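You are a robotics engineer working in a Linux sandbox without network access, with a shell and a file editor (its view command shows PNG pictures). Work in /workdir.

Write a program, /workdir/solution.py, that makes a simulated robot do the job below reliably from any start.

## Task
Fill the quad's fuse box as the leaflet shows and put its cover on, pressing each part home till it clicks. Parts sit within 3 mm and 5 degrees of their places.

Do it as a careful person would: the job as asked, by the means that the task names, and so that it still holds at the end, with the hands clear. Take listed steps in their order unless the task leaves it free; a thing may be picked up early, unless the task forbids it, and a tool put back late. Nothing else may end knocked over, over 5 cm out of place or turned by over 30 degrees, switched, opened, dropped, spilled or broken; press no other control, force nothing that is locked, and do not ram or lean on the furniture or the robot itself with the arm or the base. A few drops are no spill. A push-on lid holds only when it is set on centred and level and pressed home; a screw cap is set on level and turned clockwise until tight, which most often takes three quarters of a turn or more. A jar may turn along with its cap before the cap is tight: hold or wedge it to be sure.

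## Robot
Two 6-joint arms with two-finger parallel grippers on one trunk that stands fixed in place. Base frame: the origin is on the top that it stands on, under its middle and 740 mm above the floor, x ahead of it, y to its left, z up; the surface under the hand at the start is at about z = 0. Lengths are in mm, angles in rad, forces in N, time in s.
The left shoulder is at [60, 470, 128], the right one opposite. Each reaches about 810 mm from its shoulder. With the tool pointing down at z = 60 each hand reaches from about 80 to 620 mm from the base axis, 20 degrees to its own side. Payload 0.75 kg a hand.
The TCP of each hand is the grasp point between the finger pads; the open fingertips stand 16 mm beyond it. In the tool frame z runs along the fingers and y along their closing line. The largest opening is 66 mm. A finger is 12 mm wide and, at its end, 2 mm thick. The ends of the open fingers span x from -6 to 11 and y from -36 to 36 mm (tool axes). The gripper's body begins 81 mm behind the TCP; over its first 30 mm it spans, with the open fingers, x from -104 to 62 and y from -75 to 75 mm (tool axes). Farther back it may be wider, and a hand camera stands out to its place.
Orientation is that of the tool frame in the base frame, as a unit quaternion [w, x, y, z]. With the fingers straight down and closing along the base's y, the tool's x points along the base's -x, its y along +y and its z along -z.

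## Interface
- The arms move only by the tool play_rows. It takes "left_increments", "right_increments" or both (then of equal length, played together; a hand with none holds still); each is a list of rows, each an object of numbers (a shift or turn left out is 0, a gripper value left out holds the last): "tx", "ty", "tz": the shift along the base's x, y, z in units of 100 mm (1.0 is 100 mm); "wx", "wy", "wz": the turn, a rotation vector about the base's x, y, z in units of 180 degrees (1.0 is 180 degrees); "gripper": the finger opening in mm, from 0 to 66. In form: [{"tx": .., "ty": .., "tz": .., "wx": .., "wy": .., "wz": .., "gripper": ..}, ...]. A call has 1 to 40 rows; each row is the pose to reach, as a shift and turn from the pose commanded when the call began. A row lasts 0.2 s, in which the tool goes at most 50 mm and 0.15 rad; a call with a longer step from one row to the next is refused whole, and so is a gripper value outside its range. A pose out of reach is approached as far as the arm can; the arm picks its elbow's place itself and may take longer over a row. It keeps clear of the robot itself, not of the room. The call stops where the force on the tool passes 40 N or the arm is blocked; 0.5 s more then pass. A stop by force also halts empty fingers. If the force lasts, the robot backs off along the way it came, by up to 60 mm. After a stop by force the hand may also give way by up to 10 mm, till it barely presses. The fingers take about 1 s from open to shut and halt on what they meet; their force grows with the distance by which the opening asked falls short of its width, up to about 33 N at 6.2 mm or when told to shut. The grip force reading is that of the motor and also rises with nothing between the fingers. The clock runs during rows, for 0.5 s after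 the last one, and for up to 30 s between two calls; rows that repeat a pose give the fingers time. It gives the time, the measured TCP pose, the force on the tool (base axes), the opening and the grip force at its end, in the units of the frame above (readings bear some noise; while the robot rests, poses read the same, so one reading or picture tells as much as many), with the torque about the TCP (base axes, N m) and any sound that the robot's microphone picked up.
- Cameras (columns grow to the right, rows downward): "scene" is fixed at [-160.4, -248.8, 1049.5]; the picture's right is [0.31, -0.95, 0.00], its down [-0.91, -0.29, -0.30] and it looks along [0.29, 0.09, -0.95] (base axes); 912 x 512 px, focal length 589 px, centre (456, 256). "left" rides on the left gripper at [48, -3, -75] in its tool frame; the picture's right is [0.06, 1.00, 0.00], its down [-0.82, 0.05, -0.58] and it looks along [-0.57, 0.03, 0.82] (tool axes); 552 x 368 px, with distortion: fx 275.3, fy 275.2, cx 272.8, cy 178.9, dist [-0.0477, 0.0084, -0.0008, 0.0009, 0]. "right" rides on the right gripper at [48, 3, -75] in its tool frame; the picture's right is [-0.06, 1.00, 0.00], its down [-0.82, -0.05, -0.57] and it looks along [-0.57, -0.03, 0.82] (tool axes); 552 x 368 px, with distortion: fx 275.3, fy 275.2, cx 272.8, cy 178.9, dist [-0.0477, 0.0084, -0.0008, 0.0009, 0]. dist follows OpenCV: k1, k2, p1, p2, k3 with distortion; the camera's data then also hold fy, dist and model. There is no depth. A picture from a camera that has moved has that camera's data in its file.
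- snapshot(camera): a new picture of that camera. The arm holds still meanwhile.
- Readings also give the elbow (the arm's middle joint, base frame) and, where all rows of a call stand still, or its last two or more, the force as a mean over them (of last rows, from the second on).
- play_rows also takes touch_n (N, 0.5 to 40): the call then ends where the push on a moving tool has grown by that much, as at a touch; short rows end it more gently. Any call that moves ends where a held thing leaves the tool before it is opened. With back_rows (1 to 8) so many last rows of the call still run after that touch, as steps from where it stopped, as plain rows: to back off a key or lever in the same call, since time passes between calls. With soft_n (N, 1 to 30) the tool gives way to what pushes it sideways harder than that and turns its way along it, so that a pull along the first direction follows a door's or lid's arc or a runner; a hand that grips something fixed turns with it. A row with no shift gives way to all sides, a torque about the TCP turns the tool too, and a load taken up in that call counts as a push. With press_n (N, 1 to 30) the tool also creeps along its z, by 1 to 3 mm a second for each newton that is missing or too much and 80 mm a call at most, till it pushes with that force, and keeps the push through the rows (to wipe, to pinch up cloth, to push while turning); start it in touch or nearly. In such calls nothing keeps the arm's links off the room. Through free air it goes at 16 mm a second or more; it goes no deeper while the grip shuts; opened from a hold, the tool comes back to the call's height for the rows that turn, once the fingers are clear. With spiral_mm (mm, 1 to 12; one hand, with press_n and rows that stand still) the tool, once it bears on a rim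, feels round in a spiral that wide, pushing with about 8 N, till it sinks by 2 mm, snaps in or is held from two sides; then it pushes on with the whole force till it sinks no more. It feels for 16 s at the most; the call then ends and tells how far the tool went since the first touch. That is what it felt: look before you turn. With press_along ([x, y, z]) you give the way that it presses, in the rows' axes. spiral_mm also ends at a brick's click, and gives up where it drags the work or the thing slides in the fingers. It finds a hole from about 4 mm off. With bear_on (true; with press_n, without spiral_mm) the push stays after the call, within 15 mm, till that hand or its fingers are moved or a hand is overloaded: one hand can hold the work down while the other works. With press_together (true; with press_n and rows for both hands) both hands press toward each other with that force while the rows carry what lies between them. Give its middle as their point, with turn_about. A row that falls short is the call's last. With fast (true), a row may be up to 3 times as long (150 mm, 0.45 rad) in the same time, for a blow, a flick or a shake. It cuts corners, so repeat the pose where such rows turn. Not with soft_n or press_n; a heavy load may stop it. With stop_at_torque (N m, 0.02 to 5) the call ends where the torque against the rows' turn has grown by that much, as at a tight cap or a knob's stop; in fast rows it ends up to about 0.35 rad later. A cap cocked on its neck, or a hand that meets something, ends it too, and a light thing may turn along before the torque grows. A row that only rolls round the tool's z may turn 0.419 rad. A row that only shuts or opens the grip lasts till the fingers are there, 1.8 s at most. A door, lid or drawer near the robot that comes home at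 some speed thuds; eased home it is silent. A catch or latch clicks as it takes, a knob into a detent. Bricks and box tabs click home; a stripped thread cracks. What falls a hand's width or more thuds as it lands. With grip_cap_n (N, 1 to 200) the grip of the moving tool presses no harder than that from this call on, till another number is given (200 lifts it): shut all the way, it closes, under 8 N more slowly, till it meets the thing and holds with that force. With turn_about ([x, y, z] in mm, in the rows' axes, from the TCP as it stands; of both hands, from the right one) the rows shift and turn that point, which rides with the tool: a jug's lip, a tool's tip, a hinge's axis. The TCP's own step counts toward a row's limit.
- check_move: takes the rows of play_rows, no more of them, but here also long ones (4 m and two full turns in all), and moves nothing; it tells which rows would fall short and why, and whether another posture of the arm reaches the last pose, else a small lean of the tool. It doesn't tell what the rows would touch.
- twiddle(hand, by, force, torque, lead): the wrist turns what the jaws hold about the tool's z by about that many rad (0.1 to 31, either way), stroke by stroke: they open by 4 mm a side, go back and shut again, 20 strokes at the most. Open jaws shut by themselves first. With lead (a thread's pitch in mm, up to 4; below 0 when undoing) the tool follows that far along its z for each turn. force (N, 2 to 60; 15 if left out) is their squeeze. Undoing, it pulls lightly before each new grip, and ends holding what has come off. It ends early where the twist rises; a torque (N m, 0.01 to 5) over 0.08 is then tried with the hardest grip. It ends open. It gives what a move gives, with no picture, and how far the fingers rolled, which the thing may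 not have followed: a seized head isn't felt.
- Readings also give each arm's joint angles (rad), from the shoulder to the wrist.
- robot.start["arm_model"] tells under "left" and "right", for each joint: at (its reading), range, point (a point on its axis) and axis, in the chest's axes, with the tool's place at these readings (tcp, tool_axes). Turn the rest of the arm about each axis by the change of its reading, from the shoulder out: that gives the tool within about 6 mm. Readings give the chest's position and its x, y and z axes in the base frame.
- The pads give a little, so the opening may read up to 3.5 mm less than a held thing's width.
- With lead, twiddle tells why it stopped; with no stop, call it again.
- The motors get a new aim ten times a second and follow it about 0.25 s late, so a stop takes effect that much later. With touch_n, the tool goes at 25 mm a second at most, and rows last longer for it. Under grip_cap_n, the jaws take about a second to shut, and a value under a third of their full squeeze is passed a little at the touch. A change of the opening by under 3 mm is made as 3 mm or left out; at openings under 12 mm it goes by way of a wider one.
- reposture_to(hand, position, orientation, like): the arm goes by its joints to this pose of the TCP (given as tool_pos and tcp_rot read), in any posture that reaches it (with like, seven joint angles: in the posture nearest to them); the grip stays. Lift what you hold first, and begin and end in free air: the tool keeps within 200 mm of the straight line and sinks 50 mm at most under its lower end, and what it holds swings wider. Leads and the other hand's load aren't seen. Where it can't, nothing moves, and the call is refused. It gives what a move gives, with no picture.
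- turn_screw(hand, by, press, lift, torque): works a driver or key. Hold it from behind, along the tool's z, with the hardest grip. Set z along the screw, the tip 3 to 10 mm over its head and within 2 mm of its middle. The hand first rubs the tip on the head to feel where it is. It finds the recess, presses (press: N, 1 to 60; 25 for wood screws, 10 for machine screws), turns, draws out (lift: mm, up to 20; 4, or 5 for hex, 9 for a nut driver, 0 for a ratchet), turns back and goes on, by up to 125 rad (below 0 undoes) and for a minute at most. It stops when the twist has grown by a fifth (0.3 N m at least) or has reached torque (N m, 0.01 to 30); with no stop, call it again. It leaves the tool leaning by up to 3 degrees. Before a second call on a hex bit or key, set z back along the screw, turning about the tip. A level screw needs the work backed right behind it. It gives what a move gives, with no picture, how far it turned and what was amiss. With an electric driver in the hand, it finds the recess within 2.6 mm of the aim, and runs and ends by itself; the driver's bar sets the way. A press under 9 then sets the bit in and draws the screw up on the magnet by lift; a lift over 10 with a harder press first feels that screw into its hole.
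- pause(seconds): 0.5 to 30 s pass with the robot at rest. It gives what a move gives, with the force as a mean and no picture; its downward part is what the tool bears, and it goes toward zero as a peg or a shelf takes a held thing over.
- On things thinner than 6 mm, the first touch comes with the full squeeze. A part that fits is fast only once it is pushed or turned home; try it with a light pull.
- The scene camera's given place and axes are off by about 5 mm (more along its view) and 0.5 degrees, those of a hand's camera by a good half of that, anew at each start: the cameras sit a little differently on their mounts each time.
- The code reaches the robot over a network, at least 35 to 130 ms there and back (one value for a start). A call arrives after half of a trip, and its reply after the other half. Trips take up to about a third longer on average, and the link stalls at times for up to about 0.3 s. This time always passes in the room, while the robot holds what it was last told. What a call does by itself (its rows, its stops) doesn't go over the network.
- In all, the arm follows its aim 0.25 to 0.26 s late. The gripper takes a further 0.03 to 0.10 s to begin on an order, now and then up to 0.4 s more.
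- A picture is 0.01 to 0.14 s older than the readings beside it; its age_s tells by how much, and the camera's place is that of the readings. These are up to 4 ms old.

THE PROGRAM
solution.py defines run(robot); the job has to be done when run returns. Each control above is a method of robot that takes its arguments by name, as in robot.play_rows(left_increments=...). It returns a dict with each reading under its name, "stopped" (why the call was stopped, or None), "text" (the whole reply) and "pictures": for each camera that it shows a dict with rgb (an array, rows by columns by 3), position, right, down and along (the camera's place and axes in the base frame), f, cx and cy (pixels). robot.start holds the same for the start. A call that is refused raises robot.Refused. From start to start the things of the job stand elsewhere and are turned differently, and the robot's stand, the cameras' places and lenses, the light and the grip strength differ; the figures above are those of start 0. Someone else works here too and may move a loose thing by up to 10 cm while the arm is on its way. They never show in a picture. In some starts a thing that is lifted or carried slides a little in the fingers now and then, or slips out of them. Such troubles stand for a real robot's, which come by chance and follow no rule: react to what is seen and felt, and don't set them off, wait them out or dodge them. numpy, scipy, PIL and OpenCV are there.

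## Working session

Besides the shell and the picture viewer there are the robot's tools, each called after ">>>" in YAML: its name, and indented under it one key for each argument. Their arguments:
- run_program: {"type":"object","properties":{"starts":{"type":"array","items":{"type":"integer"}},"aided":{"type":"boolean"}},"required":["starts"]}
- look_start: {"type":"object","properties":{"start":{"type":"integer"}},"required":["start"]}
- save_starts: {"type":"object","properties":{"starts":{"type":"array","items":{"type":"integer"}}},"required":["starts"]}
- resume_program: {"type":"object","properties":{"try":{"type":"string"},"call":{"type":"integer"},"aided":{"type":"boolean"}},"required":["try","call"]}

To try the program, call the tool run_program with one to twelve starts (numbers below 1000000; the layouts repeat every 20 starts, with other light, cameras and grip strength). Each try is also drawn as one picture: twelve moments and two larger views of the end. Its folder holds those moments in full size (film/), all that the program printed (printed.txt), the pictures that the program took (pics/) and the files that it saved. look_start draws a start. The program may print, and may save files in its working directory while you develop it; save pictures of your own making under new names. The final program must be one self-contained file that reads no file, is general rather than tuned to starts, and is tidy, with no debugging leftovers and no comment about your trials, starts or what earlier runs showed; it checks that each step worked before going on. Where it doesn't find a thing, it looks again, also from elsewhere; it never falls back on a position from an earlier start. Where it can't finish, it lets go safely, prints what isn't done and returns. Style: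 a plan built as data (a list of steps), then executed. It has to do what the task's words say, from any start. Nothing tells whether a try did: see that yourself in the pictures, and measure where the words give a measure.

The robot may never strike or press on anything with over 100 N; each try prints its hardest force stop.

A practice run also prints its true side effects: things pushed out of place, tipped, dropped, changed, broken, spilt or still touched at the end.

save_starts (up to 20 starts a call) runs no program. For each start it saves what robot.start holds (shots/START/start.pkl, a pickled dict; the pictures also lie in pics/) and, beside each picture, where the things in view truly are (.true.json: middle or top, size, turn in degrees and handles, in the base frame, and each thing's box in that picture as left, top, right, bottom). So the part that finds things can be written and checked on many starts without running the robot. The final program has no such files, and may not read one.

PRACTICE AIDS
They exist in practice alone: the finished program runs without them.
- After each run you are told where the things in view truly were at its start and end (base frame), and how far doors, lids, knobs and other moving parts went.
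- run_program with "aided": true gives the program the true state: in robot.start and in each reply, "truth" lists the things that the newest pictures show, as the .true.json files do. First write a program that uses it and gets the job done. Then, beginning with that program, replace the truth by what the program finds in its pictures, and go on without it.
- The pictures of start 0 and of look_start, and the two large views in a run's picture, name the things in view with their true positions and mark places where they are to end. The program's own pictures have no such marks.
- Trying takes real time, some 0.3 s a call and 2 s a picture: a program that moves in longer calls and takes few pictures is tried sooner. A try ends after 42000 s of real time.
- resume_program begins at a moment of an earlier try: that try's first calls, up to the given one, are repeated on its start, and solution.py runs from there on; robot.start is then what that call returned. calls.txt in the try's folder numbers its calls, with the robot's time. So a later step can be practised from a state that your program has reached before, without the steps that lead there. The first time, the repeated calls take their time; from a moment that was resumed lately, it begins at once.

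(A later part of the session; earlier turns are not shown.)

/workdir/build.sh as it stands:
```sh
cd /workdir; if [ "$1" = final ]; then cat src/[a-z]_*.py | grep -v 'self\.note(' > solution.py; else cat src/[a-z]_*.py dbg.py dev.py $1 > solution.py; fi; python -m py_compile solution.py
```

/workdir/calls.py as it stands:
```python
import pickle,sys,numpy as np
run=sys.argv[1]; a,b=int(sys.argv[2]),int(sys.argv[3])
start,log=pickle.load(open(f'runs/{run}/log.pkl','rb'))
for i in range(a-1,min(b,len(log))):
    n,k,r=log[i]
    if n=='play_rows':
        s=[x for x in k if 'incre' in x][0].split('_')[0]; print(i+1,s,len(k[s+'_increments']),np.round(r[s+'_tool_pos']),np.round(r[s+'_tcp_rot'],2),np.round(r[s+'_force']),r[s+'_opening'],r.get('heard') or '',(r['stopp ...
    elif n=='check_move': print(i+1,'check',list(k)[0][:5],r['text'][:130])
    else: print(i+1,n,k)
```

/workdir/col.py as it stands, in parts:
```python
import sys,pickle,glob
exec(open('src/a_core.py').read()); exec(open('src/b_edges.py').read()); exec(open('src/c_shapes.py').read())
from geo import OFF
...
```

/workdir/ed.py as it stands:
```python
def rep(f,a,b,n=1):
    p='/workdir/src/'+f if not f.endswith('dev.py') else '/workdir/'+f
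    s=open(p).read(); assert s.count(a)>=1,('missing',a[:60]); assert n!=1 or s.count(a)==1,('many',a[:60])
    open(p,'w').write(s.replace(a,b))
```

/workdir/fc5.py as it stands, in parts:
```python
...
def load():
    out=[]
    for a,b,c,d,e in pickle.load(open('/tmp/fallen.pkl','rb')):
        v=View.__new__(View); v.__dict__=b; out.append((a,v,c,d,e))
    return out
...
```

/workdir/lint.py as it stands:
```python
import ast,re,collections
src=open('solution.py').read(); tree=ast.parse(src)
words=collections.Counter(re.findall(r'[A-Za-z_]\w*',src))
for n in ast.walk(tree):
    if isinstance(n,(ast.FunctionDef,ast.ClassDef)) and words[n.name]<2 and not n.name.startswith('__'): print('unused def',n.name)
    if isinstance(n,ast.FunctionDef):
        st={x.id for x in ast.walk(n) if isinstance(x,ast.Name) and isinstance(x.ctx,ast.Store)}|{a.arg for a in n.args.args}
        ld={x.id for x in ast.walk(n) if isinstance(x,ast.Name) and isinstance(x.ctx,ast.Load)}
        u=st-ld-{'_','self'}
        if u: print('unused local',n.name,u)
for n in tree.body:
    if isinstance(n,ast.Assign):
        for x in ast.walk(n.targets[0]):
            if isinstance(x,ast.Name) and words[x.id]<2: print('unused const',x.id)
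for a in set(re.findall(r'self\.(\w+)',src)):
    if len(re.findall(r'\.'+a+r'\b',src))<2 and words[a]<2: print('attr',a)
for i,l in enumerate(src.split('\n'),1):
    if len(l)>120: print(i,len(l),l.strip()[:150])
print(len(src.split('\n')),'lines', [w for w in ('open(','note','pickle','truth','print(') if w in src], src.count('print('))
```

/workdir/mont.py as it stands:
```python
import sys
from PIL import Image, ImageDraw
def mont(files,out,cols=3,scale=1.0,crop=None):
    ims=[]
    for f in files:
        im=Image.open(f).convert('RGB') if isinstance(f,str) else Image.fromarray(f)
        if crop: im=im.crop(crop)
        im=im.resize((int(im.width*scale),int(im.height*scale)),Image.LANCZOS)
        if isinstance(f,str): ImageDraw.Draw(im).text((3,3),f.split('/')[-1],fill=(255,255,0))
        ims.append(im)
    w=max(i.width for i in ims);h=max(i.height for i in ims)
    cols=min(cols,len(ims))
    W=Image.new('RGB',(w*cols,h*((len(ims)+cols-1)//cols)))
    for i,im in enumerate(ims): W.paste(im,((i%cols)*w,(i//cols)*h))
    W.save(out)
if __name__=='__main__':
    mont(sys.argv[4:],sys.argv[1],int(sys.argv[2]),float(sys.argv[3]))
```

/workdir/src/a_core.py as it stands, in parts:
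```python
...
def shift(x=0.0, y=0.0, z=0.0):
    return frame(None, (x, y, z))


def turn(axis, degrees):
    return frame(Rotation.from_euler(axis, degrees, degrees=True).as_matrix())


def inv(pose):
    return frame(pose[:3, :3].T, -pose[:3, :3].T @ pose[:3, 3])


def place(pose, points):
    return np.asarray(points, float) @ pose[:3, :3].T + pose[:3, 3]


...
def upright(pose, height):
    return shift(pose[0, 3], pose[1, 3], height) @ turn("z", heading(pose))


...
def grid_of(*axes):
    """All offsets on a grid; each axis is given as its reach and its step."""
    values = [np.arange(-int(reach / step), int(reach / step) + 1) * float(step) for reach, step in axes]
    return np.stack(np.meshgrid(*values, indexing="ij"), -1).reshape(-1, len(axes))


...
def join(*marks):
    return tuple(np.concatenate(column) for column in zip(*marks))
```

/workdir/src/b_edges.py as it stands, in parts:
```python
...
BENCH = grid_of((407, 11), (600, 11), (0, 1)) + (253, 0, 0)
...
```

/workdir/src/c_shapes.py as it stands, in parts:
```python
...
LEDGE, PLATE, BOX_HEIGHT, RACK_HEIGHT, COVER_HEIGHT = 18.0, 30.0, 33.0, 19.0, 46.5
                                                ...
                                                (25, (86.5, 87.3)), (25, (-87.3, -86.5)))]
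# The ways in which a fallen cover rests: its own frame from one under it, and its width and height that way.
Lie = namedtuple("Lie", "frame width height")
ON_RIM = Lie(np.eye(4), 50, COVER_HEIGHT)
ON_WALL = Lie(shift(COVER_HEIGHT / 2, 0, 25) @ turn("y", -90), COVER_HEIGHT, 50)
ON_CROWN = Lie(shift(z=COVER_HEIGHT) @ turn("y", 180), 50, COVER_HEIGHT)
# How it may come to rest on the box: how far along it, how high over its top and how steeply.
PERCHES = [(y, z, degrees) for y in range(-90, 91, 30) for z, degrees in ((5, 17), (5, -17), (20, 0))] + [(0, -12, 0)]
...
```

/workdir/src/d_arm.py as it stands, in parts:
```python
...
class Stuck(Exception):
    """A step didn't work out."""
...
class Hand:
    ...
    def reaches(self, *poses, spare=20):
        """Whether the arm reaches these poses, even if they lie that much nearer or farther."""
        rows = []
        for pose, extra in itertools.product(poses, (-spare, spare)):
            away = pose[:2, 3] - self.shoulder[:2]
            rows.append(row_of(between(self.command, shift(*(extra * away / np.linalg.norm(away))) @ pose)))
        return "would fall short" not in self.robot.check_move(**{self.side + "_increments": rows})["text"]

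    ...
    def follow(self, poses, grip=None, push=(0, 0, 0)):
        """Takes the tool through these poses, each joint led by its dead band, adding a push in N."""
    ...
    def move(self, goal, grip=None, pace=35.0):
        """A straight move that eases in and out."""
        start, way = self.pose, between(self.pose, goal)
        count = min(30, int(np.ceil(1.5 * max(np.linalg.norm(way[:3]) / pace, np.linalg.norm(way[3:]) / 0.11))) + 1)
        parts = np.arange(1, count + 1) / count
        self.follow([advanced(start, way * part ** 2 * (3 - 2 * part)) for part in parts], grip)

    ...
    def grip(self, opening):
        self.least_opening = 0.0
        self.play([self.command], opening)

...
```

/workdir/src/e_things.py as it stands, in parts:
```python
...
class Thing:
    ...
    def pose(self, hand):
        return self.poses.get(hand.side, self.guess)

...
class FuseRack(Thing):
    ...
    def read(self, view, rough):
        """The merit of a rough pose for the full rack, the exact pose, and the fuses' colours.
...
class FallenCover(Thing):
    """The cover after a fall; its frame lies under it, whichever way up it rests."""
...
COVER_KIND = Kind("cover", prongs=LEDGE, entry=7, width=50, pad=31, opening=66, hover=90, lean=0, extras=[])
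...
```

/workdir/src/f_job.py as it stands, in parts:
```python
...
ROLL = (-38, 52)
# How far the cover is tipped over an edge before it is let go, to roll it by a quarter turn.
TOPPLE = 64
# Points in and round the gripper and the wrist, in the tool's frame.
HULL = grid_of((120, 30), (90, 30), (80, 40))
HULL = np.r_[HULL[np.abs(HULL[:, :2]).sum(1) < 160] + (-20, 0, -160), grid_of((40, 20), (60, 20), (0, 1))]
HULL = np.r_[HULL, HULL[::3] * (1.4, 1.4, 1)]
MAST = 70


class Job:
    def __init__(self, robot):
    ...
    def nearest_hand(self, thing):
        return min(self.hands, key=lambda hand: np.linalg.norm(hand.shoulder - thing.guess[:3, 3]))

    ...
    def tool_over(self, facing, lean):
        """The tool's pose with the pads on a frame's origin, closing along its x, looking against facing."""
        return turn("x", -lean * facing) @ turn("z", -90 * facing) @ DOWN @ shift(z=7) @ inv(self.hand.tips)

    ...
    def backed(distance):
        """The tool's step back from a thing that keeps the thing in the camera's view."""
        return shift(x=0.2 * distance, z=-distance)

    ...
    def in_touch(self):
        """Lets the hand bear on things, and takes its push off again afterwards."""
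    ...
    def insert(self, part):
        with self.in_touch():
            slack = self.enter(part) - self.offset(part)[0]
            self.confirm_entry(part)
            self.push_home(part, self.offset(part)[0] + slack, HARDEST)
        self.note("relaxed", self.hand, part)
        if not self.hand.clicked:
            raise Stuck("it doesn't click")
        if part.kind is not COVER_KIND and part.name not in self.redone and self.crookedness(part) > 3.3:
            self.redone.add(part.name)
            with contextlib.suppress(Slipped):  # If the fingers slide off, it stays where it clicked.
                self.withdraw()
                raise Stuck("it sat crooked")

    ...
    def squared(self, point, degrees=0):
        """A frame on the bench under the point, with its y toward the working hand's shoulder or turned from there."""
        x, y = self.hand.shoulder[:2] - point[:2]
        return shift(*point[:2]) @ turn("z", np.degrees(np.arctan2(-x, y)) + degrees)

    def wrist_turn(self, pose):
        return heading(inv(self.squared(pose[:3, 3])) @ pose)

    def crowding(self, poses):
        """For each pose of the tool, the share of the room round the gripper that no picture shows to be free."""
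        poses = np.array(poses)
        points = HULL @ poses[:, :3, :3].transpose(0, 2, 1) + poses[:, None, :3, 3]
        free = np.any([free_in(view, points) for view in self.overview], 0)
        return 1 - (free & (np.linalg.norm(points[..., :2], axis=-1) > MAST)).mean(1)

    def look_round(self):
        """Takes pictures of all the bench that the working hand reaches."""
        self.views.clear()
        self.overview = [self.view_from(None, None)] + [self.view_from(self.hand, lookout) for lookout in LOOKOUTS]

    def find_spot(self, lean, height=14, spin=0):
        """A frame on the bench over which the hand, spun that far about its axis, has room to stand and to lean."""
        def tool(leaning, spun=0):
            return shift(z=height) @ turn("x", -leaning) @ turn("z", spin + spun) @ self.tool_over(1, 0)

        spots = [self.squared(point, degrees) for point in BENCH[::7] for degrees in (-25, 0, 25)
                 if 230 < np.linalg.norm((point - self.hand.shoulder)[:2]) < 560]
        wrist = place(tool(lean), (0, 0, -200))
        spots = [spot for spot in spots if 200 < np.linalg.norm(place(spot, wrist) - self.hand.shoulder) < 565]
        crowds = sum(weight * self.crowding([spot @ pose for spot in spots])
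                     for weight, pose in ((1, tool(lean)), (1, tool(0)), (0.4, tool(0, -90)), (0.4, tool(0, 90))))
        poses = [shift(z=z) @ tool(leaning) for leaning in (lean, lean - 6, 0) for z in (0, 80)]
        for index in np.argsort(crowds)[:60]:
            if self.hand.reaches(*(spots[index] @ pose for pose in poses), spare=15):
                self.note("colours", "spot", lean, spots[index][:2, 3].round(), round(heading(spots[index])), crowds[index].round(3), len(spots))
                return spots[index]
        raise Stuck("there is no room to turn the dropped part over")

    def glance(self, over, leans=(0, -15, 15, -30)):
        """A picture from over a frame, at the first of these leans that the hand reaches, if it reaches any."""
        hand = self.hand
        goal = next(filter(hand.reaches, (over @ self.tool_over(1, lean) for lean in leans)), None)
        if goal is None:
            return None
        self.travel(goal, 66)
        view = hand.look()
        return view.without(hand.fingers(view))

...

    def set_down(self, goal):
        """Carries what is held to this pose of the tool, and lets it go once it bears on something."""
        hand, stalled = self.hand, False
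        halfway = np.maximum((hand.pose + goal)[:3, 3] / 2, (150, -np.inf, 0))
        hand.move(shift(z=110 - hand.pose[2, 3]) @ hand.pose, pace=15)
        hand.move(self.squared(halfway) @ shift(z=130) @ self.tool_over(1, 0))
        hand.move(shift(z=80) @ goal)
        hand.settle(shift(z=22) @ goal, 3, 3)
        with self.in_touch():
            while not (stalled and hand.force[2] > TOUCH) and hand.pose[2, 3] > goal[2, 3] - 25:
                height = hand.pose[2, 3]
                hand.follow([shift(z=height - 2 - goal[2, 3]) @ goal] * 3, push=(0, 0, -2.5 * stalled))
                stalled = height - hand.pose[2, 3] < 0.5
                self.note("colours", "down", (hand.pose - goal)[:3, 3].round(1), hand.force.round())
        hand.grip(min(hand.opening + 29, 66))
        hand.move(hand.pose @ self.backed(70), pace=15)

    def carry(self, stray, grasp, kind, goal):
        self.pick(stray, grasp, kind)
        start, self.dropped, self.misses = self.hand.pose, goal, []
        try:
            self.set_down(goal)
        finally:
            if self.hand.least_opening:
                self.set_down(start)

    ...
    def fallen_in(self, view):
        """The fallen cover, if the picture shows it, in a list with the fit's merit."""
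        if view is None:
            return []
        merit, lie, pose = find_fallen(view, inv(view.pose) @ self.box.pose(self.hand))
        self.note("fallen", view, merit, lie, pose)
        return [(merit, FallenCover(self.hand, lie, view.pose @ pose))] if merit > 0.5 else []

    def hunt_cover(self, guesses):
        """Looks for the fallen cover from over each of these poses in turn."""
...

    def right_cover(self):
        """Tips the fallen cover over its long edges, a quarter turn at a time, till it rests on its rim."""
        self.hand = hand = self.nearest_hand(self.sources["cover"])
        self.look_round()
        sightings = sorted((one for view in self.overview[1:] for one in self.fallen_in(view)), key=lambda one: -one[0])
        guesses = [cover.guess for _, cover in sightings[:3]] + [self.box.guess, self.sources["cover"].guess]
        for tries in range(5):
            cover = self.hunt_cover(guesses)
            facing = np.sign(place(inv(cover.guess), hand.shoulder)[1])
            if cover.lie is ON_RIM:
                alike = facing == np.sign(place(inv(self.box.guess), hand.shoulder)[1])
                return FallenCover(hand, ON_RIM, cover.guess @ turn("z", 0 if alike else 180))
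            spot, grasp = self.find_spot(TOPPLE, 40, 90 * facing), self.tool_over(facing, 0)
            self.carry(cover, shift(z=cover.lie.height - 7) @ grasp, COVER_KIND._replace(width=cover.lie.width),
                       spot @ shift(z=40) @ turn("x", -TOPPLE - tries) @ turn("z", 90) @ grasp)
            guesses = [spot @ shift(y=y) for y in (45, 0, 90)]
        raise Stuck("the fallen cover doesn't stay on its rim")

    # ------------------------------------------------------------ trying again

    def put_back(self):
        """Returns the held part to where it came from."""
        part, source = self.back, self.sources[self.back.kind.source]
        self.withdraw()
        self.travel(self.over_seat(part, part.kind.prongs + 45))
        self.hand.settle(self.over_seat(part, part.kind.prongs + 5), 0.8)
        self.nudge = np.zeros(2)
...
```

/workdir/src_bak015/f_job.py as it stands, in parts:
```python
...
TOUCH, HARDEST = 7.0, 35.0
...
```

```bash
cd /workdir && cat > /tmp/e.py <<'E'
from ed import rep
s=open('/workdir/src/f_job.py').read()
a=s.index('    def find_spot('); b=s.index('    def glance(')
s=s[:a]+'''    def spots_within(self, farthest, turns):
        return [self.squared(point, degrees) for point in BENCH[::7] for degrees in turns
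                if 230 < np.linalg.norm((point - self.hand.shoulder)[:2]) < farthest]

    def roomiest(self, spots, crowds, tools):
        """The least crowded of these frames in which the hand reaches these poses, and those over them."""
        for index in np.argsort(crowds)[:60]:
            if self.hand.reaches(*(shift(z=z) @ spots[index] @ tool for tool in tools for z in (0, 80)), spare=15):
                self.note("colours", "spot", spots[index][:2, 3].round(), round(self.wrist_turn(spots[index])), crowds[index].round(3), len(spots))
                return spots[index]
        raise Stuck("there is no room to turn the dropped part over")

    def find_spot(self, lean):
        """A frame on the bench over which the hand has room to stand upright and to lean that far."""
        tools = [shift(z=14) @ self.tool_over(1, degrees) for degrees in (lean, 0, lean - 6)]
        wrist = place(tools[0], (0, 0, -200))
        spots = [spot for spot in self.spots_within(560, (-25, 0, 25))
                 if 200 < np.linalg.norm(place(spot, wrist) - self.hand.shoulder) < 565]
        turned = [turn("z", degrees) @ tools[1] for degrees in (-90, 90)]
        crowds = sum(weight * self.crowding([spot @ tool for spot in spots])
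                     for weight, tool in zip((1, 1, 0.4, 0.4), tools[:2] + turned))
        return self.roomiest(spots, crowds, tools)

'''+s[b:]
a=s.index('    def right_cover('); b=s.index('    # ------------------------------------------------------------ trying again')
s=s[:a]+'''    def topple(self, cover, facing):
        """Sets the cover on a long edge in a roomy place and shoves it over toward its x; tells where it lands."""
        upright_tool, landing = shift(z=44) @ self.tool_over(1, 0), shift(x=30 * facing)
        tipped = shift(z=44) @ turn("y", TOPPLE * facing) @ self.tool_over(1, 0)
        tools = [tipped, shift(x=50 * facing) @ tipped @ self.backed(40), landing @ upright_tool]
        spots = self.spots_within(510, range(-120, 121, 30))
        crowds = sum(self.crowding([spot @ tool for spot in spots]) for tool in tools)
        crowds += 3 * self.crowding([spot @ landing for spot in spots], FOOTPRINT)
        spot = self.roomiest(spots, crowds, tools)
        self.carry(cover, shift(z=cover.lie.height - 12) @ self.tool_over(facing, 0),
                   COVER_KIND._replace(width=cover.lie.width), spot @ tipped,
                   [spot[:3, :3] @ (x * facing, 0, z) for x, z in SHOVE])
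        return spot @ landing

    def right_cover(self):
        """Tips the fallen cover over, a quarter turn at a time, till it rests on its rim."""
        self.hand = hand = self.nearest_hand(self.sources["cover"])
        self.look_round()
        sightings = sorted((one for view in self.overview[1:] for one in self.fallen_in(view)), key=lambda one: -one[0])
        guesses = [cover.guess for _, cover in sightings[:3]] + [self.box.guess, self.sources["cover"].guess]
        for _ in range(5):
            cover = self.hunt_cover(guesses)
            facing, needed = (np.sign(place(inv(thing.guess), hand.shoulder)[1]) for thing in (cover, self.box))
            if cover.lie is ON_RIM:
                return FallenCover(hand, ON_RIM, cover.guess @ turn("z", 0 if facing == needed else 180))
            guesses = [self.topple(cover, facing)]
        raise Stuck("the fallen cover doesn't stay on its rim")

'''+s[b:]
open('/workdir/src/f_job.py','w').write(s)
rep('f_job.py','''    def crowding(self, poses):
        """For each pose of the tool, the share of the room round the gripper that no picture shows to be free."""
        poses = np.array(poses)
        points = HULL @''','''    def crowding(self, poses, room=HULL):
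        """For each pose, the share of the room (by default round the gripper) that no picture shows to be free."""
        poses = np.array(poses)
        points = room @''')
rep('f_job.py','''# How far the cover is tipped over an edge before it is let go, to roll it by a quarter turn.
TOPPLE = 64
''','''# To roll the cover by a quarter turn: how far it is tipped, and the loosened fingers' arc from there, along and up.
TOPPLE, SHOVE = 30, ((4, 2), (9, 5), (15, 8), (22, 10), (30, 11), (38, 11), (45, 11), (50, 11))
''')
rep('f_job.py','''MAST = 70
''','''MAST = 70
# Points on the bench under and round the cover.
FOOTPRINT = grid_of((60, 20), (120, 20), (0, 1))
''')
rep('f_job.py','''    def set_down(self, goal):
        """Carries what is held to this pose of the tool, and lets it go once it bears on something."""''','''    def set_down(self, goal, shove=()):
        """Carries what is held to this pose of the tool, and lets it go once it bears on something.

        A shove is the shifts through which the loosened fingers take it first.
        """''')
rep('f_job.py','''        hand.grip(min(hand.opening + 29, 66))
''','''        if shove:
            hand.grip(hand.opening + 8)
            hand.follow([shift(*way) @ hand.pose for way in shove])
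        hand.grip(min(hand.opening + 29, 66))
''')
rep('f_job.py','''    def carry(self, stray, grasp, kind, goal):''','''    def carry(self, stray, grasp, kind, goal, shove=()):''')
rep('f_job.py','''            self.set_down(goal)
''','''            self.set_down(goal, shove)
''')
E
PYTHONPATH=. python /tmp/e.py; sh build.sh t_res3.py
cat > ns.py <<'E'
import re,sys
for d in sys.argv[1:]:
    L=[l.rstrip() for l in open(f'runs/{d}/notes.txt')]
    out=[]
    for i,l in enumerate(L):
        w=l.split()
        if w[1] in('sink','hover','shifted') or 'joint 5 at its end' in l or 'see fuse box' in l: continue
        if 'down' in l and i+1<len(L) and 'down' in L[i+1]: continue
        if w[1]=='fallen' and ((i+1<len(L) and L[i+1].split()[:2]==w[:2]) or (i and L[i-1].split()[:2]==w[:2])): continue
        out.append(re.sub(r'\.0\b|sl 0/0 |colours |fallen (?=cover)','',l)[:120])
    print(d); print('\n'.join(out[:int(45)]))
E
```

```text
(no output)
```

>>> resume_program:
  try: "048_start1153"
  call: 478
  aided: true

```text
start 1153: the program ran to its end; ended at 1784 s after 481 calls; force stops 0; side effects: none; picture: runs/055_start1153/film.png
truly, at the start (base frame, mm): yellow maxi fuse middle [128.0, 100.0, 23.0], turned -90.0 degrees; green maxi fuse middle [128.0, 220.0, 23.0], turned -90.0 degrees; orange maxi fuse middle [128.0, 60.0, 23.0], turned -90.0 degrees; red maxi fuse middle [128.0, 140.0, 23.0], turned -90.0 degrees; blue maxi fuse middle [128.0, 260.0, 23.0], turned -90.0 degrees; cube relay middle [103.0, -281.0, 26.0], turned -90.0 degrees; cube relay middle [103.0, -339.0, 26.0], turned -90.0 degrees; clear fuse cover middle [200.0, -328.0, 23.0], turned -98.0 degrees; fuse box leaflet middle [378.0, -307.0, 133.0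], turned -81.0 degrees; white maxi fuse middle [128.0, 180.0, 23.0], turned -90.0 degrees; flashlight middle [438.0, 485.0, 22.0], turned -35.0 degrees
truly, at the end (base frame, mm): 
183 FAULT the fallen cover isn't where it was seen
295 FAULT it slipped out of the fingers
300 HEARD thud
321 FAULT the cover was dropped and is nowhere to be seen
347 FAULT the cover was dropped and is nowhere to be seen
373 FAULT the cover was dropped and is nowhere to be seen
399 FAULT the cover was dropped and is nowhere to be seen
425 FAULT the cover was dropped and is nowhere to be seen
451 FAULT the cover was dropped and is nowhere to be seen
477 FAULT the cover was dropped and is nowhere to be seen
RESULT the cover was dropped and is nowhere to be seen
[] 481 cpu 442
```

```bash
cd /workdir && python ns.py 055_start1153
```

```text
055_start1153
15 fallen 0.90 CROWN [ 236. -176. -3.] 15 3 [([232, -176, 23], 180, -81)]
29 spot [198. 0.] 0 0.204 2835
32 see cover m 0.49 w 4 [ 5.1 -3.3 -1.2 0.8 -0.5 0.7]
35 see cover m 0.44 w 4 [-2.6 -0.7 1. 0.2 -1. 0.5]
37 see cover m 0.47 w 4 [-2.2 2.9 1.2 -0.3 2.4 0.2]
55 down [0.7 0.2 5.3] [ 3. 1. 11.]
64 fallen 0.86 CROWN [192. -1. 1.] 3 12 [([197, -1, 29], 165, -93)]
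78 spot [198. 0.] 0 0.204 2835
81 see cover m 0.49 w 4 [ 6.6 -1.4 -1.7 1.8 -0.1 -0.1]
84 see cover m 0.48 w 4 [-2.3 -1.1 0.6 -0.3 -0.4 0.4]
86 see cover m 0.46 w 4 [-3. -0.6 1.2 -0.3 3.1 0.2]
104 down [0.3 0.1 5.2] [ 1. -3. 10.]
113 fallen 0.83 CROWN [190. -0. 1.] 3 12 [([195, 1, 29], 165, -93)]
127 spot [198. 0.] 0 0.204 2835
130 see cover m 0.48 w 4 [ 7.3 -0.2 -1.6 2.1 -0.7 -0. ]
134 see cover m 0.48 w 4 [-3.4 -2.1 0.9 -0.5 1.3 0.4]
136 see cover m 0.48 w 4 [-0.7 1.4 0.2 -0.2 -0.4 0.1]
154 down [-0. 0.2 3.4] [ 5. -0. 14.]
163 fallen 0.84 CROWN [207. 4. -12.] 2 2 [([201, -2, 29], 166, -95)]
177 spot [198. 0.] 0 0.204 2835
180 see cover m 0.49 w 4 [ 0.1 -1.6 7.9 -1.4 6.6 -0.2]
183 see cover m 0.48 w 4 [-6.8 -5.9 2.9 0.3 6. 0.1]
183 see cover m 0.48 w 18 [-7. -6. 3. 0.3 6.2 0.1]
183 fault the cover isn't where it was seen
201 fallen 0.87 CROWN [201. 4. -4.] 2 8 [([201, -2, 29], 166, -95)]
206 spot [242. -22.] 0 0.185 2835
209 see cover m 0.50 w 4 [ 2. -6.5 2.2 -0.9 2.4 -0.6]
213 see cover m 0.47 w 4 [-3.9 -2.1 0.8 0. 1.4 0.3]
215 see cover m 0.46 w 4 [-0.6 -0.4 0.2 -0.1 -0. 0.2]
244 down [ -0.8 0.4 -10. ] [-2. -2. 9.]
253 fallen 0.88 WALL [284. -21. -14.] -23 9 [([272, -31, 25], 90, -119)]
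258 spot [242. -22.] 0 0.185 2835
261 see cover m 0.52 w 4 [ 3.9 1. -2.2 -1.1 6.2 0.2]
264 see cover m 0.42 w 4 [ -4.1 -10.4 2.8 1.4 -1.2 -0.1]
266 see cover m 0.47 w 4 [-2.1 0.3 3. -0.5 0.3 0.4]
293 down [ 0.3 0.8 -13.1] [2. 1. 0.]
295 fault it slipped out of the fingers
313 fallen 0.31 RIM [ 220. -306. 9.] -67 6 []
317 fallen 0.38 RIM [119. -51. 9.] 6 14 []
321 fallen 0.25 WALL [ 148. -274. 1.] -129 3 []
321 fault the cover was dropped and is nowhere to be seen
343 fallen 0.34 RIM [122. -18. 4.] -13 17 []
347 fallen 0.29 RIM [ 78. -285. 5.] 5 5 []
347 fault the cover was dropped and is nowhere to be seen
365 fallen 0.20 WALL [ 123. -289. 10.] -87 2 []
```

```bash
cd /workdir && python calls.py 055_start1153 56 60; python calls.py 055_start1153 245 250; python calls.py 055_start1153 267 302 | awk 'NR<9||NR>22'; python - <<'E'
import pickle,numpy as np
start,log=pickle.load(open('runs/055_start1153/log.pkl','rb'))
last=None
for i,(n,k,r) in enumerate(log[:312],1):
    t=[(t['name'][:9],t['centre'],t['tilt'],t['yaw']) for t in (r.get('truth') or []) if 'cover' in t['name'] or 'leaf' in t['name']]
    if t and t!=last and (54<i<62 or 240<i<252 or i>266) and not 275<i<291: print(i,t); last=t
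E
python mont.py /tmp/m.png 3 .5 runs/055_start1153/d064* runs/055_start1153/d253* runs/055_start1153/d266* runs/055_start1153/d313* runs/055_start1153/d309_fallen2[0-1]*
```

```text
56 right 2 [204.   5.  58.] [-0.16 -0.58  0.77  0.21] [2. 0. 2.] 49.0  
57 right 1 [204.   6.  58.] [-0.16 -0.58  0.77  0.21] [1. 1. 1.] 57.2  
58 right 8 [250.  -9.  65.] [-0.16 -0.58  0.77  0.21] [-4. -5.  0.] 57.0  
59 right 1 [251. -10.  64.] [-0.16 -0.58  0.77  0.21] [-3. -4. -1.] 66.0  
60 right 9 [283. -30. 124.] [-0.16 -0.57  0.77  0.21] [-2. -0. -3.] 66.0  
245 right 2 [247. -17.  43.] [-0.15 -0.54  0.8   0.22] [-0. -0. -2.] 49.0  
246 right 1 [247. -17.  43.] [-0.15 -0.54  0.8   0.22] [-0. -0.  1.] 57.0  
247 right 8 [292. -35.  51.] [-0.15 -0.54  0.8   0.22] [-4. -5.  0.] 57.0  
248 right 1 [293. -35.  51.] [-0.15 -0.54  0.8   0.22] [-4. -5.  1.] 66.0  
249 right 9 [322. -60. 111.] [-0.15 -0.54  0.8   0.22] [-1. -0. -2.] 66.0  
250 check right every row is in reach
267 right 3 [277. -24.  36.] [ 0.02 -0.56  0.83 -0.02] [-2. -5.  0.] 66.0  
268 right 2 [276. -22.  36.] [ 0.02 -0.55  0.83 -0.02] [-3. -5. -1.] 66.0  
269 right 2 [278. -22.  37.] [ 0.02 -0.56  0.83 -0.02] [-2. -3. -1.] 66.0  
270 right 2 [277. -22.  36.] [ 0.02 -0.56  0.83 -0.02] [2. 6. 0.] 66.0  
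271 right 1 [276. -23.  37.] [ 0.02 -0.55  0.83 -0.02] [ 2.  3. -1.] 43.0  
272 right 9 [276. -19. 108.] [ 0.02 -0.56  0.83 -0.02] [-1. -1. -4.] 42.0  
273 right 3 [267. -15. 139.] [-0.   -0.54  0.84 -0.  ] [-2. -6. -3.] 42.0  
274 right 9 [248. -18. 135.] [-0.14 -0.54  0.8   0.22] [1. 1. 1.] 42.0  
289 right 3 [248. -17.  47.] [-0.15 -0.54  0.8   0.22] [1. 0. 1.] 41.8  
290 right 3 [247. -18.  45.] [-0.15 -0.54  0.8   0.22] [1. 0. 1.] 41.8  
291 right 3 [247. -18.  42.] [-0.15 -0.54  0.8   0.22] [ 0. -0.  2.] 41.8  
292 right 3 [248. -17.  41.] [-0.15 -0.54  0.8   0.22] [-0.  0.  2.] 41.8  
293 right 3 [248. -17.  40.] [-0.14 -0.54  0.8   0.22] [2. 1. 0.] 41.5  
294 right 3 [247. -18.  37.] [-0.14 -0.54  0.8   0.21] [-0. -0.  2.] 40.2  
295 right 2 [247. -18.  37.] [-0.14 -0.54  0.8   0.21] [2. 1. 1.] 40.2  
296 right 4 [247. -18.  44.] [-0.14 -0.54  0.8   0.21] [-1. -0. -4.] 40.2  
297 right 6 [247. -18.  87.] [-0.15 -0.54  0.8   0.21] [ 0.  1. -3.] 40.2  
298 right 21 [ 252. -395.  343.] [-0.01  0.71 -0.71 -0.01] [ 0.  1. -4.] 40.2  
299 snapshot {'camera': 'scene'}
300 right 8 [ 219. -250.  330.] [ 0.1  0.7 -0.7  0.1] [-1. -4. -3.] 66.0 thud 
301 snapshot {'camera': 'right'}
302 right 10 [220. -50. 324.] [-0.   -0.7   0.71 -0.01] [-2. -5. -4.] 66.0  
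55 [('clear fus', [193.0, 3.0, 49.0], 144, -106.0), ('fuse box ', [378.0, -307.0, 133.0], 0, -82.0)]
57 [('clear fus', [191.0, 0.0, 39.0], 154, -100.0), ('fuse box ', [378.0, -307.0, 133.0], 0, -82.0)]
58 [('clear fus', [197.0, -1.0, 29.0], 165, -93.0), ('fuse box ', [378.0, -307.0, 133.0], 0, -82.0)]
241 [('clear fus', [240.0, -13.0, 35.0], 147, -118.0), ('fuse box ', [374.0, -313.0, 133.0], 0, -81.0)]
242 [('clear fus', [239.0, -13.0, 33.0], 147, -119.0), ('fuse box ', [374.0, -313.0, 133.0], 0, -81.0)]
243 [('clear fus', [238.0, -13.0, 33.0], 147, -119.0), ('fuse box ', [374.0, -313.0, 133.0], 0, -81.0)]
246 [('clear fus', [236.0, -11.0, 32.0], 153, -119.0), ('fuse box ', [374.0, -313.0, 133.0], 0, -81.0)]
247 [('clear fus', [272.0, -31.0, 25.0], 90, -119.0), ('fuse box ', [386.0, -330.0, 133.0], 0, -83.0)]
248 [('clear fus', [272.0, -31.0, 25.0], 90, -119.0), ('fuse box ', [387.0, -330.0, 133.0], 0, -83.0)]
249 [('clear fus', [272.0, -31.0, 25.0], 90, -119.0), ('fuse box ', [395.0, -340.0, 133.0], 0, -86.0)]
251 [('clear fus', [272.0, -31.0, 25.0], 90, -119.0), ('fuse box ', [374.0, -358.0, 133.0], 0, -80.0)]
271 [('clear fus', [273.0, -32.0, 25.0], 91, -120.0), ('fuse box ', [374.0, -358.0, 133.0], 0, -80.0)]
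272 [('clear fus', [274.0, -30.0, 98.0], 93, -119.0), ('fuse box ', [374.0, -358.0, 133.0], 0, -80.0)]
273 [('clear fus', [263.0, -25.0, 130.0], 90, -121.0), ('fuse box ', [374.0, -358.0, 133.0], 0, -80.0)]
274 [('clear fus', [241.0, -24.0, 132.0], 60, -117.0), ('fuse box ', [374.0, -358.0, 133.0], 0, -80.0)]
275 [('clear fus', [241.0, -24.0, 73.0], 60, -117.0), ('fuse box ', [374.0, -358.0, 133.0], 0, -80.0)]
291 [('clear fus', [240.0, -22.0, 39.0], 60, -117.0), ('fuse box ', [374.0, -358.0, 133.0], 0, -80.0)]
292 [('clear fus', [241.0, -22.0, 37.0], 60, -117.0), ('fuse box ', [374.0, -358.0, 133.0], 0, -80.0)]
293 [('clear fus', [242.0, -21.0, 36.0], 61, -118.0), ('fuse box ', [374.0, -358.0, 133.0], 0, -80.0)]
294 [('clear fus', [243.0, -22.0, 33.0], 64, -118.0), ('fuse box ', [374.0, -358.0, 133.0], 0, -80.0)]
296 [('clear fus', [242.0, -23.0, 41.0], 65, -119.0), ('fuse box ', [374.0, -358.0, 133.0], 0, -80.0)]
297 [('clear fus', [242.0, -23.0, 84.0], 64, -118.0), ('fuse box ', [374.0, -358.0, 133.0], 0, -80.0)]
298 [('clear fus', [253.0, -400.0, 332.0], 95, -94.0), ('fuse box ', [374.0, -358.0, 133.0], 0, -80.0)]
299 [('clear fus', [253.0, -401.0, 332.0], 95, -94.0), ('fuse box ', [374.0, -358.0, 133.0], 0, -80.0)]
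```

View /workdir/runs/055_start1153/film.png

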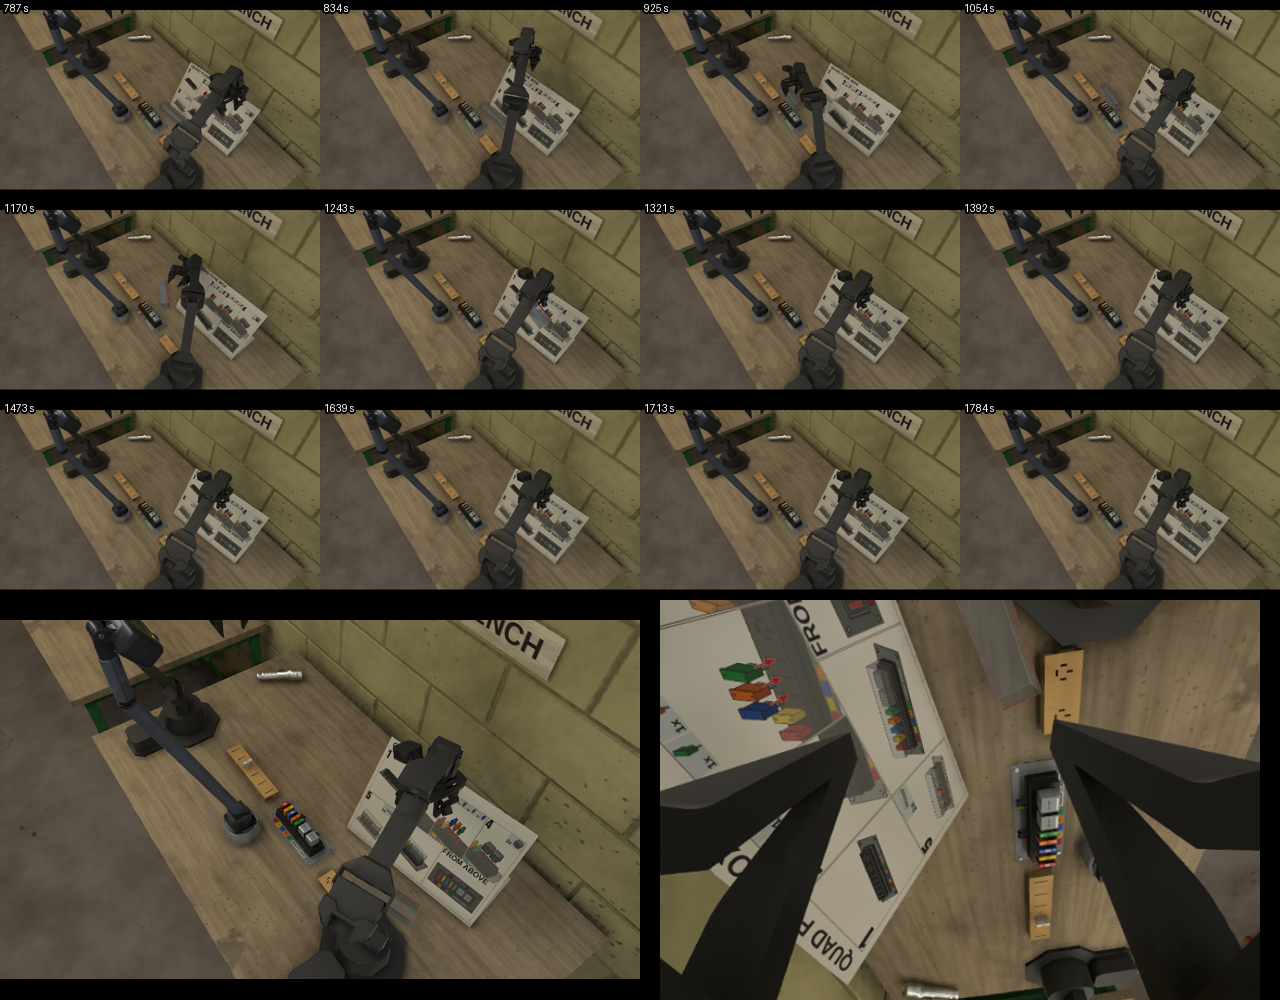

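```bash
cd /workdir && cat > /tmp/e.py <<'E'
from ed import rep
s=open('/workdir/src/f_job.py').read()
a=s.index('    def topple('); b=s.index('    def right_cover(')
s=s[:a]+'''    def topple(self, cover, facing):
        """Sets the cover on a long edge beside the box and shoves it over toward it; tells where it lands.

        That way the hand leans over the box, where it is known to have room.
        """
        hand, grasp = self.hand, self.tool_over(facing, 0)
        tipped, landing = shift(z=44) @ turn("y", TOPPLE) @ grasp, shift(x=28)
        spots = [upright(self.box.guess, 0) @ turn("z", degrees) @ shift(-aside, along)
                 for degrees in (0, 180) for aside in (115, 130, 145) for along in range(-150, 151, 15)]
        spots = [spot for spot in spots if 230 < np.linalg.norm(spot[:2, 3] - hand.shoulder[:2]) < 510
                 and abs(self.wrist_turn(spot @ turn("z", 90 - 90 * facing))) < 165]
        crowds = self.crowding([spot @ tipped for spot in spots]) + 4 * self.crowding(spots, FOOTPRINT)
        spot = self.roomiest(spots, crowds, [tipped, landing @ shift(z=44) @ self.tool_over(facing, 0)])
        self.carry(cover, shift(z=cover.lie.height - 12) @ grasp, COVER_KIND._replace(width=cover.lie.gripped),
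                   spot @ tipped, [spot[:3, :3] @ (x, 0, z) for x, z in SHOVE])
        return spot @ landing

'''+s[b:]
open('/workdir/src/f_job.py','w').write(s)
rep('f_job.py','''    def spots_within(self, farthest, turns):
        return [self.squared(point, degrees) for point in BENCH[::7] for degrees in turns
                if 230 < np.linalg.norm((point - self.hand.shoulder)[:2]) < farthest]

''','')
rep('f_job.py','''        spots = [spot for spot in self.spots_within(560, (-25, 0, 25))
                 if 200 < np.linalg.norm(place(spot, wrist) - self.hand.shoulder) < 565]
''','''        spots = [self.squared(point, degrees) for point in BENCH[::7] for degrees in (-25, 0, 25)
                 if 230 < np.linalg.norm((point - self.hand.shoulder)[:2]) < 560]
        spots = [spot for spot in spots if 200 < np.linalg.norm(place(spot, wrist) - self.hand.shoulder) < 565]
''')
rep('f_job.py','FOOTPRINT = grid_of((60, 20), (120, 20), (0, 1))','FOOTPRINT = grid_of((60, 15), (120, 15), (0, 1))')
rep('c_shapes.py','''its own frame from one under it, and its width and height that way.
Lie = namedtuple("Lie", "frame width height")
ON_RIM = Lie(np.eye(4), 50, COVER_HEIGHT)
ON_WALL = Lie(shift(COVER_HEIGHT / 2, 0, 25) @ turn("y", -90), COVER_HEIGHT, 50)
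ON_CROWN = Lie(shift(z=COVER_HEIGHT) @ turn("y", 180), 50, COVER_HEIGHT)
''','''its own frame from one under it, its width and height that way,
# and the width between the pads, into which a bare rim sinks.
Lie = namedtuple("Lie", "frame width height gripped")
ON_RIM = Lie(np.eye(4), 50, COVER_HEIGHT, 50)
ON_WALL = Lie(shift(COVER_HEIGHT / 2, 0, 25) @ turn("y", -90), COVER_HEIGHT, 50, 44.5)
ON_CROWN = Lie(shift(z=COVER_HEIGHT) @ turn("y", 180), 50, COVER_HEIGHT, 50)
''')
rep('f_job.py','''        with self.in_touch():
            while not (stalled and hand.force[2] > TOUCH) and hand.pose[2, 3] > goal[2, 3] - 25:
                height = hand.pose[2, 3]
''','''        firm = hand.opening - 0.6  # What is held by an edge turns in the fingers before it pushes back.
        with self.in_touch():
            while not (stalled and hand.force[2] > TOUCH or hand.opening < firm) and hand.pose[2, 3] > goal[2, 3] - 25:
                height = hand.pose[2, 3]
''')
rep('f_job.py','''        hand.move(hand.pose @ self.backed(70), pace=15)''','''        hand.move(shift(z=60) @ hand.pose if shove else hand.pose @ self.backed(70), pace=15)''')
rep('f_job.py','''        if shove:
            hand.grip(hand.opening + 8)
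            hand.follow([shift(*way) @ hand.pose for way in shove])
        hand.grip(min(hand.opening + 29, 66))
        hand.move(shift(z=60) @ hand.pose if shove else hand.pose @ self.backed(70), pace=15)''','''        if shove:
            hand.grip(hand.opening + 9)
            hand.follow([shift(*way) @ hand.pose for way in shove])
        else:
            hand.grip(min(hand.opening + 29, 66))
            hand.move(hand.pose @ self.backed(70), pace=15)''')
rep('f_job.py','(38, 11), (45, 11), (50, 11))','(38, 11), (46, 11), (52, 20), (54, 40), (54, 65))')
rep('f_job.py',"A shove is the shifts through which the loosened fingers take it first.","With a shove, the fingers only loosen and leave by these shifts.")
E
PYTHONPATH=. python /tmp/e.py; sh build.sh t_res3.py; python lint.py | grep -v note
```

```text
unused local draw {'n'}
unused local _truth {'job'}
unused local run {'LOG'}
unused def _dropc
unused local _job {'LOG'}
unused local confirm {'pose', 'view'}
unused local place_of {'part'}
unused local place_of {'part'}
unused local search {'spread'}
2026 142 s.f.close(); f=open('log.tmp','rb'); pickle.dump((s.start,[pickle.load(f) for _ in s.log]),open('log.pkl','wb')); os.remove('log.tmp')
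2033 211 if abs(p).max()<2000: cv2.line(im,tuple((((p-a*1.+.5)*s-.5)*16).astype(int).tolist()),tuple((((p+a*1.+.5)*s-.5)*16).astype(int).tolist()),[(0,255,255)
2050 196 draw(view,[(pose,CROWN),(pose,RIM)] if thing.name=='cover' else [(pose,thing.shape()),(pose@thing.lie.frame,RIM)] if thing.name=='fallen cover' else [
2051 126 NOTES.append((n,tag,thing.name,view.pose@pose,view.pose@prior,merit,list(thing.parts),len(thing.blocks)==1,self.held))
2055 124 draw(view,[(pose,CROWN),(pose,RIM)] if part.name=='cover' else [(pose,part.body+part.kind.extras)],f'd{n:03d}_feel')
2056 124 NOTES.append((n,tag,part.name,inv(hand.mount)@pose,self.held,share,self.grasp,hand.mount,np.packbits(view.mask>.5)))
2058 158 view,pose,share,change=a; P(f'shifted s {share:.2f}',change[:3].round(1),np.degrees(change[3:]).round(1)); draw(view,[(pose,CROWN)],f'd{n:03d}_shift')
2060 131 view,strays=a; tr=[(t['centre'],t['tilt'],t['yaw']) for t in self.hand.reply.get('truth',[]) or [] if 'relay' in t['name']]
2061 253 P('strays',view.pose[:3,3].round(),[('S' if s.rest is ON_SIDE else 'H' if s.rest is ON_HEAD else 'P' if s.rest is ON_PINS else 'R',*s.guess[:3,3].roun
2064 139 view,merit,lie,pose=a; tr=[(t['centre'],t['tilt'],t['yaw']) for t in self.hand.reply.get('truth',[]) or [] if 'cover' in t['name']]
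2067 174 W=view.pose@pose; P('fallen',f'{merit:.2f}','RIM' if lie is ON_RIM else 'WALL' if lie is ON_WALL else 'CROWN',W[:3,3].round(),round(heading(W)),round(
2073 194 thing,station,hits,number=a; P('survey',thing.name,station[0] and station[0].side,station[1],[(round(h[0]+.55,2),*h[2][:2,3].round().astype(int).tolis
2079 254 P(tag,*([a[2].round(1)] if len(a)>2 else []),off.round(1),'h',h.round(1),pd(Q)[3:].round(1),hand.force.round(0),hand.reply.get('heard') or '',*[(t['ce
2087 131 if 'out of reach' in r['text']: print(n,'SHORT',[l for l in r['text'].split('\n') if 'out of reach' in l][0][55:],file=LOG)
2108 138 hand.take(job.robot.play_rows(**{hand.side+'_increments':rows})); hand.command=hand.pose; hand.slack=np.zeros(6); hand.least_opening=0
2124 124 f=job.sources['fuses']; f.guess=shift(131+o[0],163+o[1],19); f.parts={20:fuse(COLOURS['white'])}; f.colours={20:'white'}
2137 131 job.withdraw(); job.clear(); r=robot.snapshot(camera='scene'); print(_cover(r), len(robot.log), 'cpu',round(os.times()[0]))
```

>>> resume_program:
  try: "048_start1153"
  call: 478
  aided: true

```text
start 1153: the program ran to its end; ended at 1306 s after 368 calls; force stops 0; side effects: none; picture: runs/056_start1153/film.png
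truly, at the start (base frame, mm): yellow maxi fuse middle [128.0, 100.0, 23.0], turned -90.0 degrees; green maxi fuse middle [128.0, 220.0, 23.0], turned -90.0 degrees; orange maxi fuse middle [128.0, 60.0, 23.0], turned -90.0 degrees; red maxi fuse middle [128.0, 140.0, 23.0], turned -90.0 degrees; blue maxi fuse middle [128.0, 260.0, 23.0], turned -90.0 degrees; cube relay middle [103.0, -281.0, 26.0], turned -90.0 degrees; cube relay middle [103.0, -339.0, 26.0], turned -90.0 degrees; clear fuse cover middle [200.0, -328.0, 23.0], turned -98.0 degrees; fuse box leaflet middle [378.0, -307.0, 133.0], turned -81.0 degrees; white maxi fuse middle [128.0, 180.0, 23.0], turned -90.0 degrees; flashlight middle [438.0, 485.0, 22.0], turned -35.0 degrees
truly, at the end (base frame, mm): yellow maxi fuse middle [129.0, -47.0, 38.0], turned -90.0 degrees; green maxi fuse middle [128.0, -101.0, 38.0], turned -90.0 degrees; orange maxi fuse middle [128.0, -83.0, 37.0], turned -90.0 degrees; red maxi fuse middle [128.0, -29.0, 38.0], turned -90.0 degrees; blue maxi fuse middle [128.0, -65.0, 39.0], turned -90.0 degrees; cube relay middle [128.0, -129.0, 41.0], turned -90.0 degrees; cube relay middle [128.0, -163.0, 40.0], turned -90.0 degrees; clear fuse cover middle [128.0, -100.0, 40.0], turned -90.0 degrees; fuse box leaflet middle [378.0, -307.0, 133.0], turned -82.0 degrees; flashlight middle [438.0, 485.0, 22.0], turned -35.0 degrees; white maxi fuse middle [128.0, 180.0, 23.0], turned -90.0 degrees
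61 FAULT the fallen cover isn't where it was seen
134 FAULT the fingers didn't close on it
198 FAULT the fallen cover has been moved
325 FAULT it moved in the fingers
RESULT None
[([128.0, -100.0, 40.0], 0, -90.0)] 368 cpu 190
```

```bash
cd /workdir && python ns.py 056_start1153
```

```text
056_start1153
15 fallen 0.89 CROWN [ 235. -176. -3.] 15 3 [([232, -176, 23], 180, -81)]
16 spot [ 1. -202.] 168 0.245 107
19 see cover m 0.48 w 4 [ 5.2 -2.8 -1.4 0.8 0.1 0.7]
22 see cover m 0.44 w 4 [-2.6 -0.8 0.9 0.3 -0.5 0.5]
24 see cover m 0.45 w 4 [-1.2 2.5 0.8 -0.1 0.6 0.2]
50 down [ -0.7 -0.2 -11.3] [ 2. -4. 15.]
57 fallen 0.91 WALL [ 34. -195. -5.] -1 3 [([30, -200, 25], 90, -98)]
58 spot [ 1. -202.] 168 0.245 107
61 see cover m 0.54 w 4 [ 15.2 4.9 -7.4 -0. -10.2 0.6]
61 see cover m 0.54 w 18 [ 13.4 -4.7 3.2 0.3 -10.2 0.6]
61 fault the cover isn't where it was seen
79 fallen 0.90 WALL [ 29. -194. -9.] -1 3 [([30, -200, 25], 90, -98)]
122 spot [ -14. -247.] 162 1.538 107
125 see cover m 0.55 w 4 [ 19.4 3. -2.5 -1. -12. 0.8]
128 see cover m 0.48 w 4 [-9.2 -2.4 7.8 -2.3 9.6 0.9]
130 see cover m 0.43 w 4 [ 0.3 -1.6 -6.6 2.6 -1.3 -0.1]
134 fault the fingers didn't close on it
152 fallen 0.86 WALL [ 39. -200. -9.] -2 2 [([40, -202, 25], 90, -98)]
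190 spot [ -14. -232.] 163 1.413 107
193 see cover m 0.55 w 4 [ 17.8 7.4 -2.4 0.4 -11.8 0.6]
196 see cover m 0.49 w 4 [-8.4 -2.6 7.6 -1.9 8.8 0.9]
198 see cover m 0.43 w 4 [-0.8 -8.6 -0.9 2.1 -1.7 -0.3]
198 fault the cover has been moved
216 fallen 0.92 WALL [ 43. -197. -5.] -2 3 [([40, -202, 25], 90, -98)]
258 spot [ -14. -232.] 163 1.473 107
261 see cover m 0.50 w 4 [ 6.6 -2.1 1.1 0.5 -0.6 0.7]
264 see cover m 0.47 w 4 [-2.8 -3.2 1.9 -1.4 0.9 0.7]
266 see cover m 0.44 w 4 [ 0.1 1.4 -4.3 0.1 0.9 0. ]
293 down [ -1.5 -0. -10.8] [1. 0. 9.]
300 fallen 0.80 RIM [ 14. -225. -6.] -1 3 [([11, -228, 23], 0, -97)]
304 see cover m 0.31 w 4 [ 5.9 2.6 0.8 0.4 -0.5 1.1]
307 see cover m 0.33 w 4 [-1.9 -2.6 0.2 -0.2 0.4 0.6]
309 see cover m 0.33 w 4 [-1.1 -0.1 0.3 -0.1 0.1 0.2]
315 feel cover s 0.96 S [ 0.1 -0.5 0.9 0. 0.1 0.2] 49
315 lifted [-118.3 -129.2] h 40.5 [ 0.8 -2.6 0.8] [ 0. -0. -4.] ([7, -229, 85], 0, -96)
319 feel cover s 0.95 [0. 0.1 0.6 0. 0. 0.2] 49
325 fault it moved in the fingers
331 feel cover s 0.99 [ 0.1 0.6 -3.6 -0.1 -0.2 -0.1] 49
361 relaxed [-1.7 2.4] h 0.2 [ 0.4 0.1 -0. ] [-1. 2. 2.] ([128, -100, 40], 0, -90)
```

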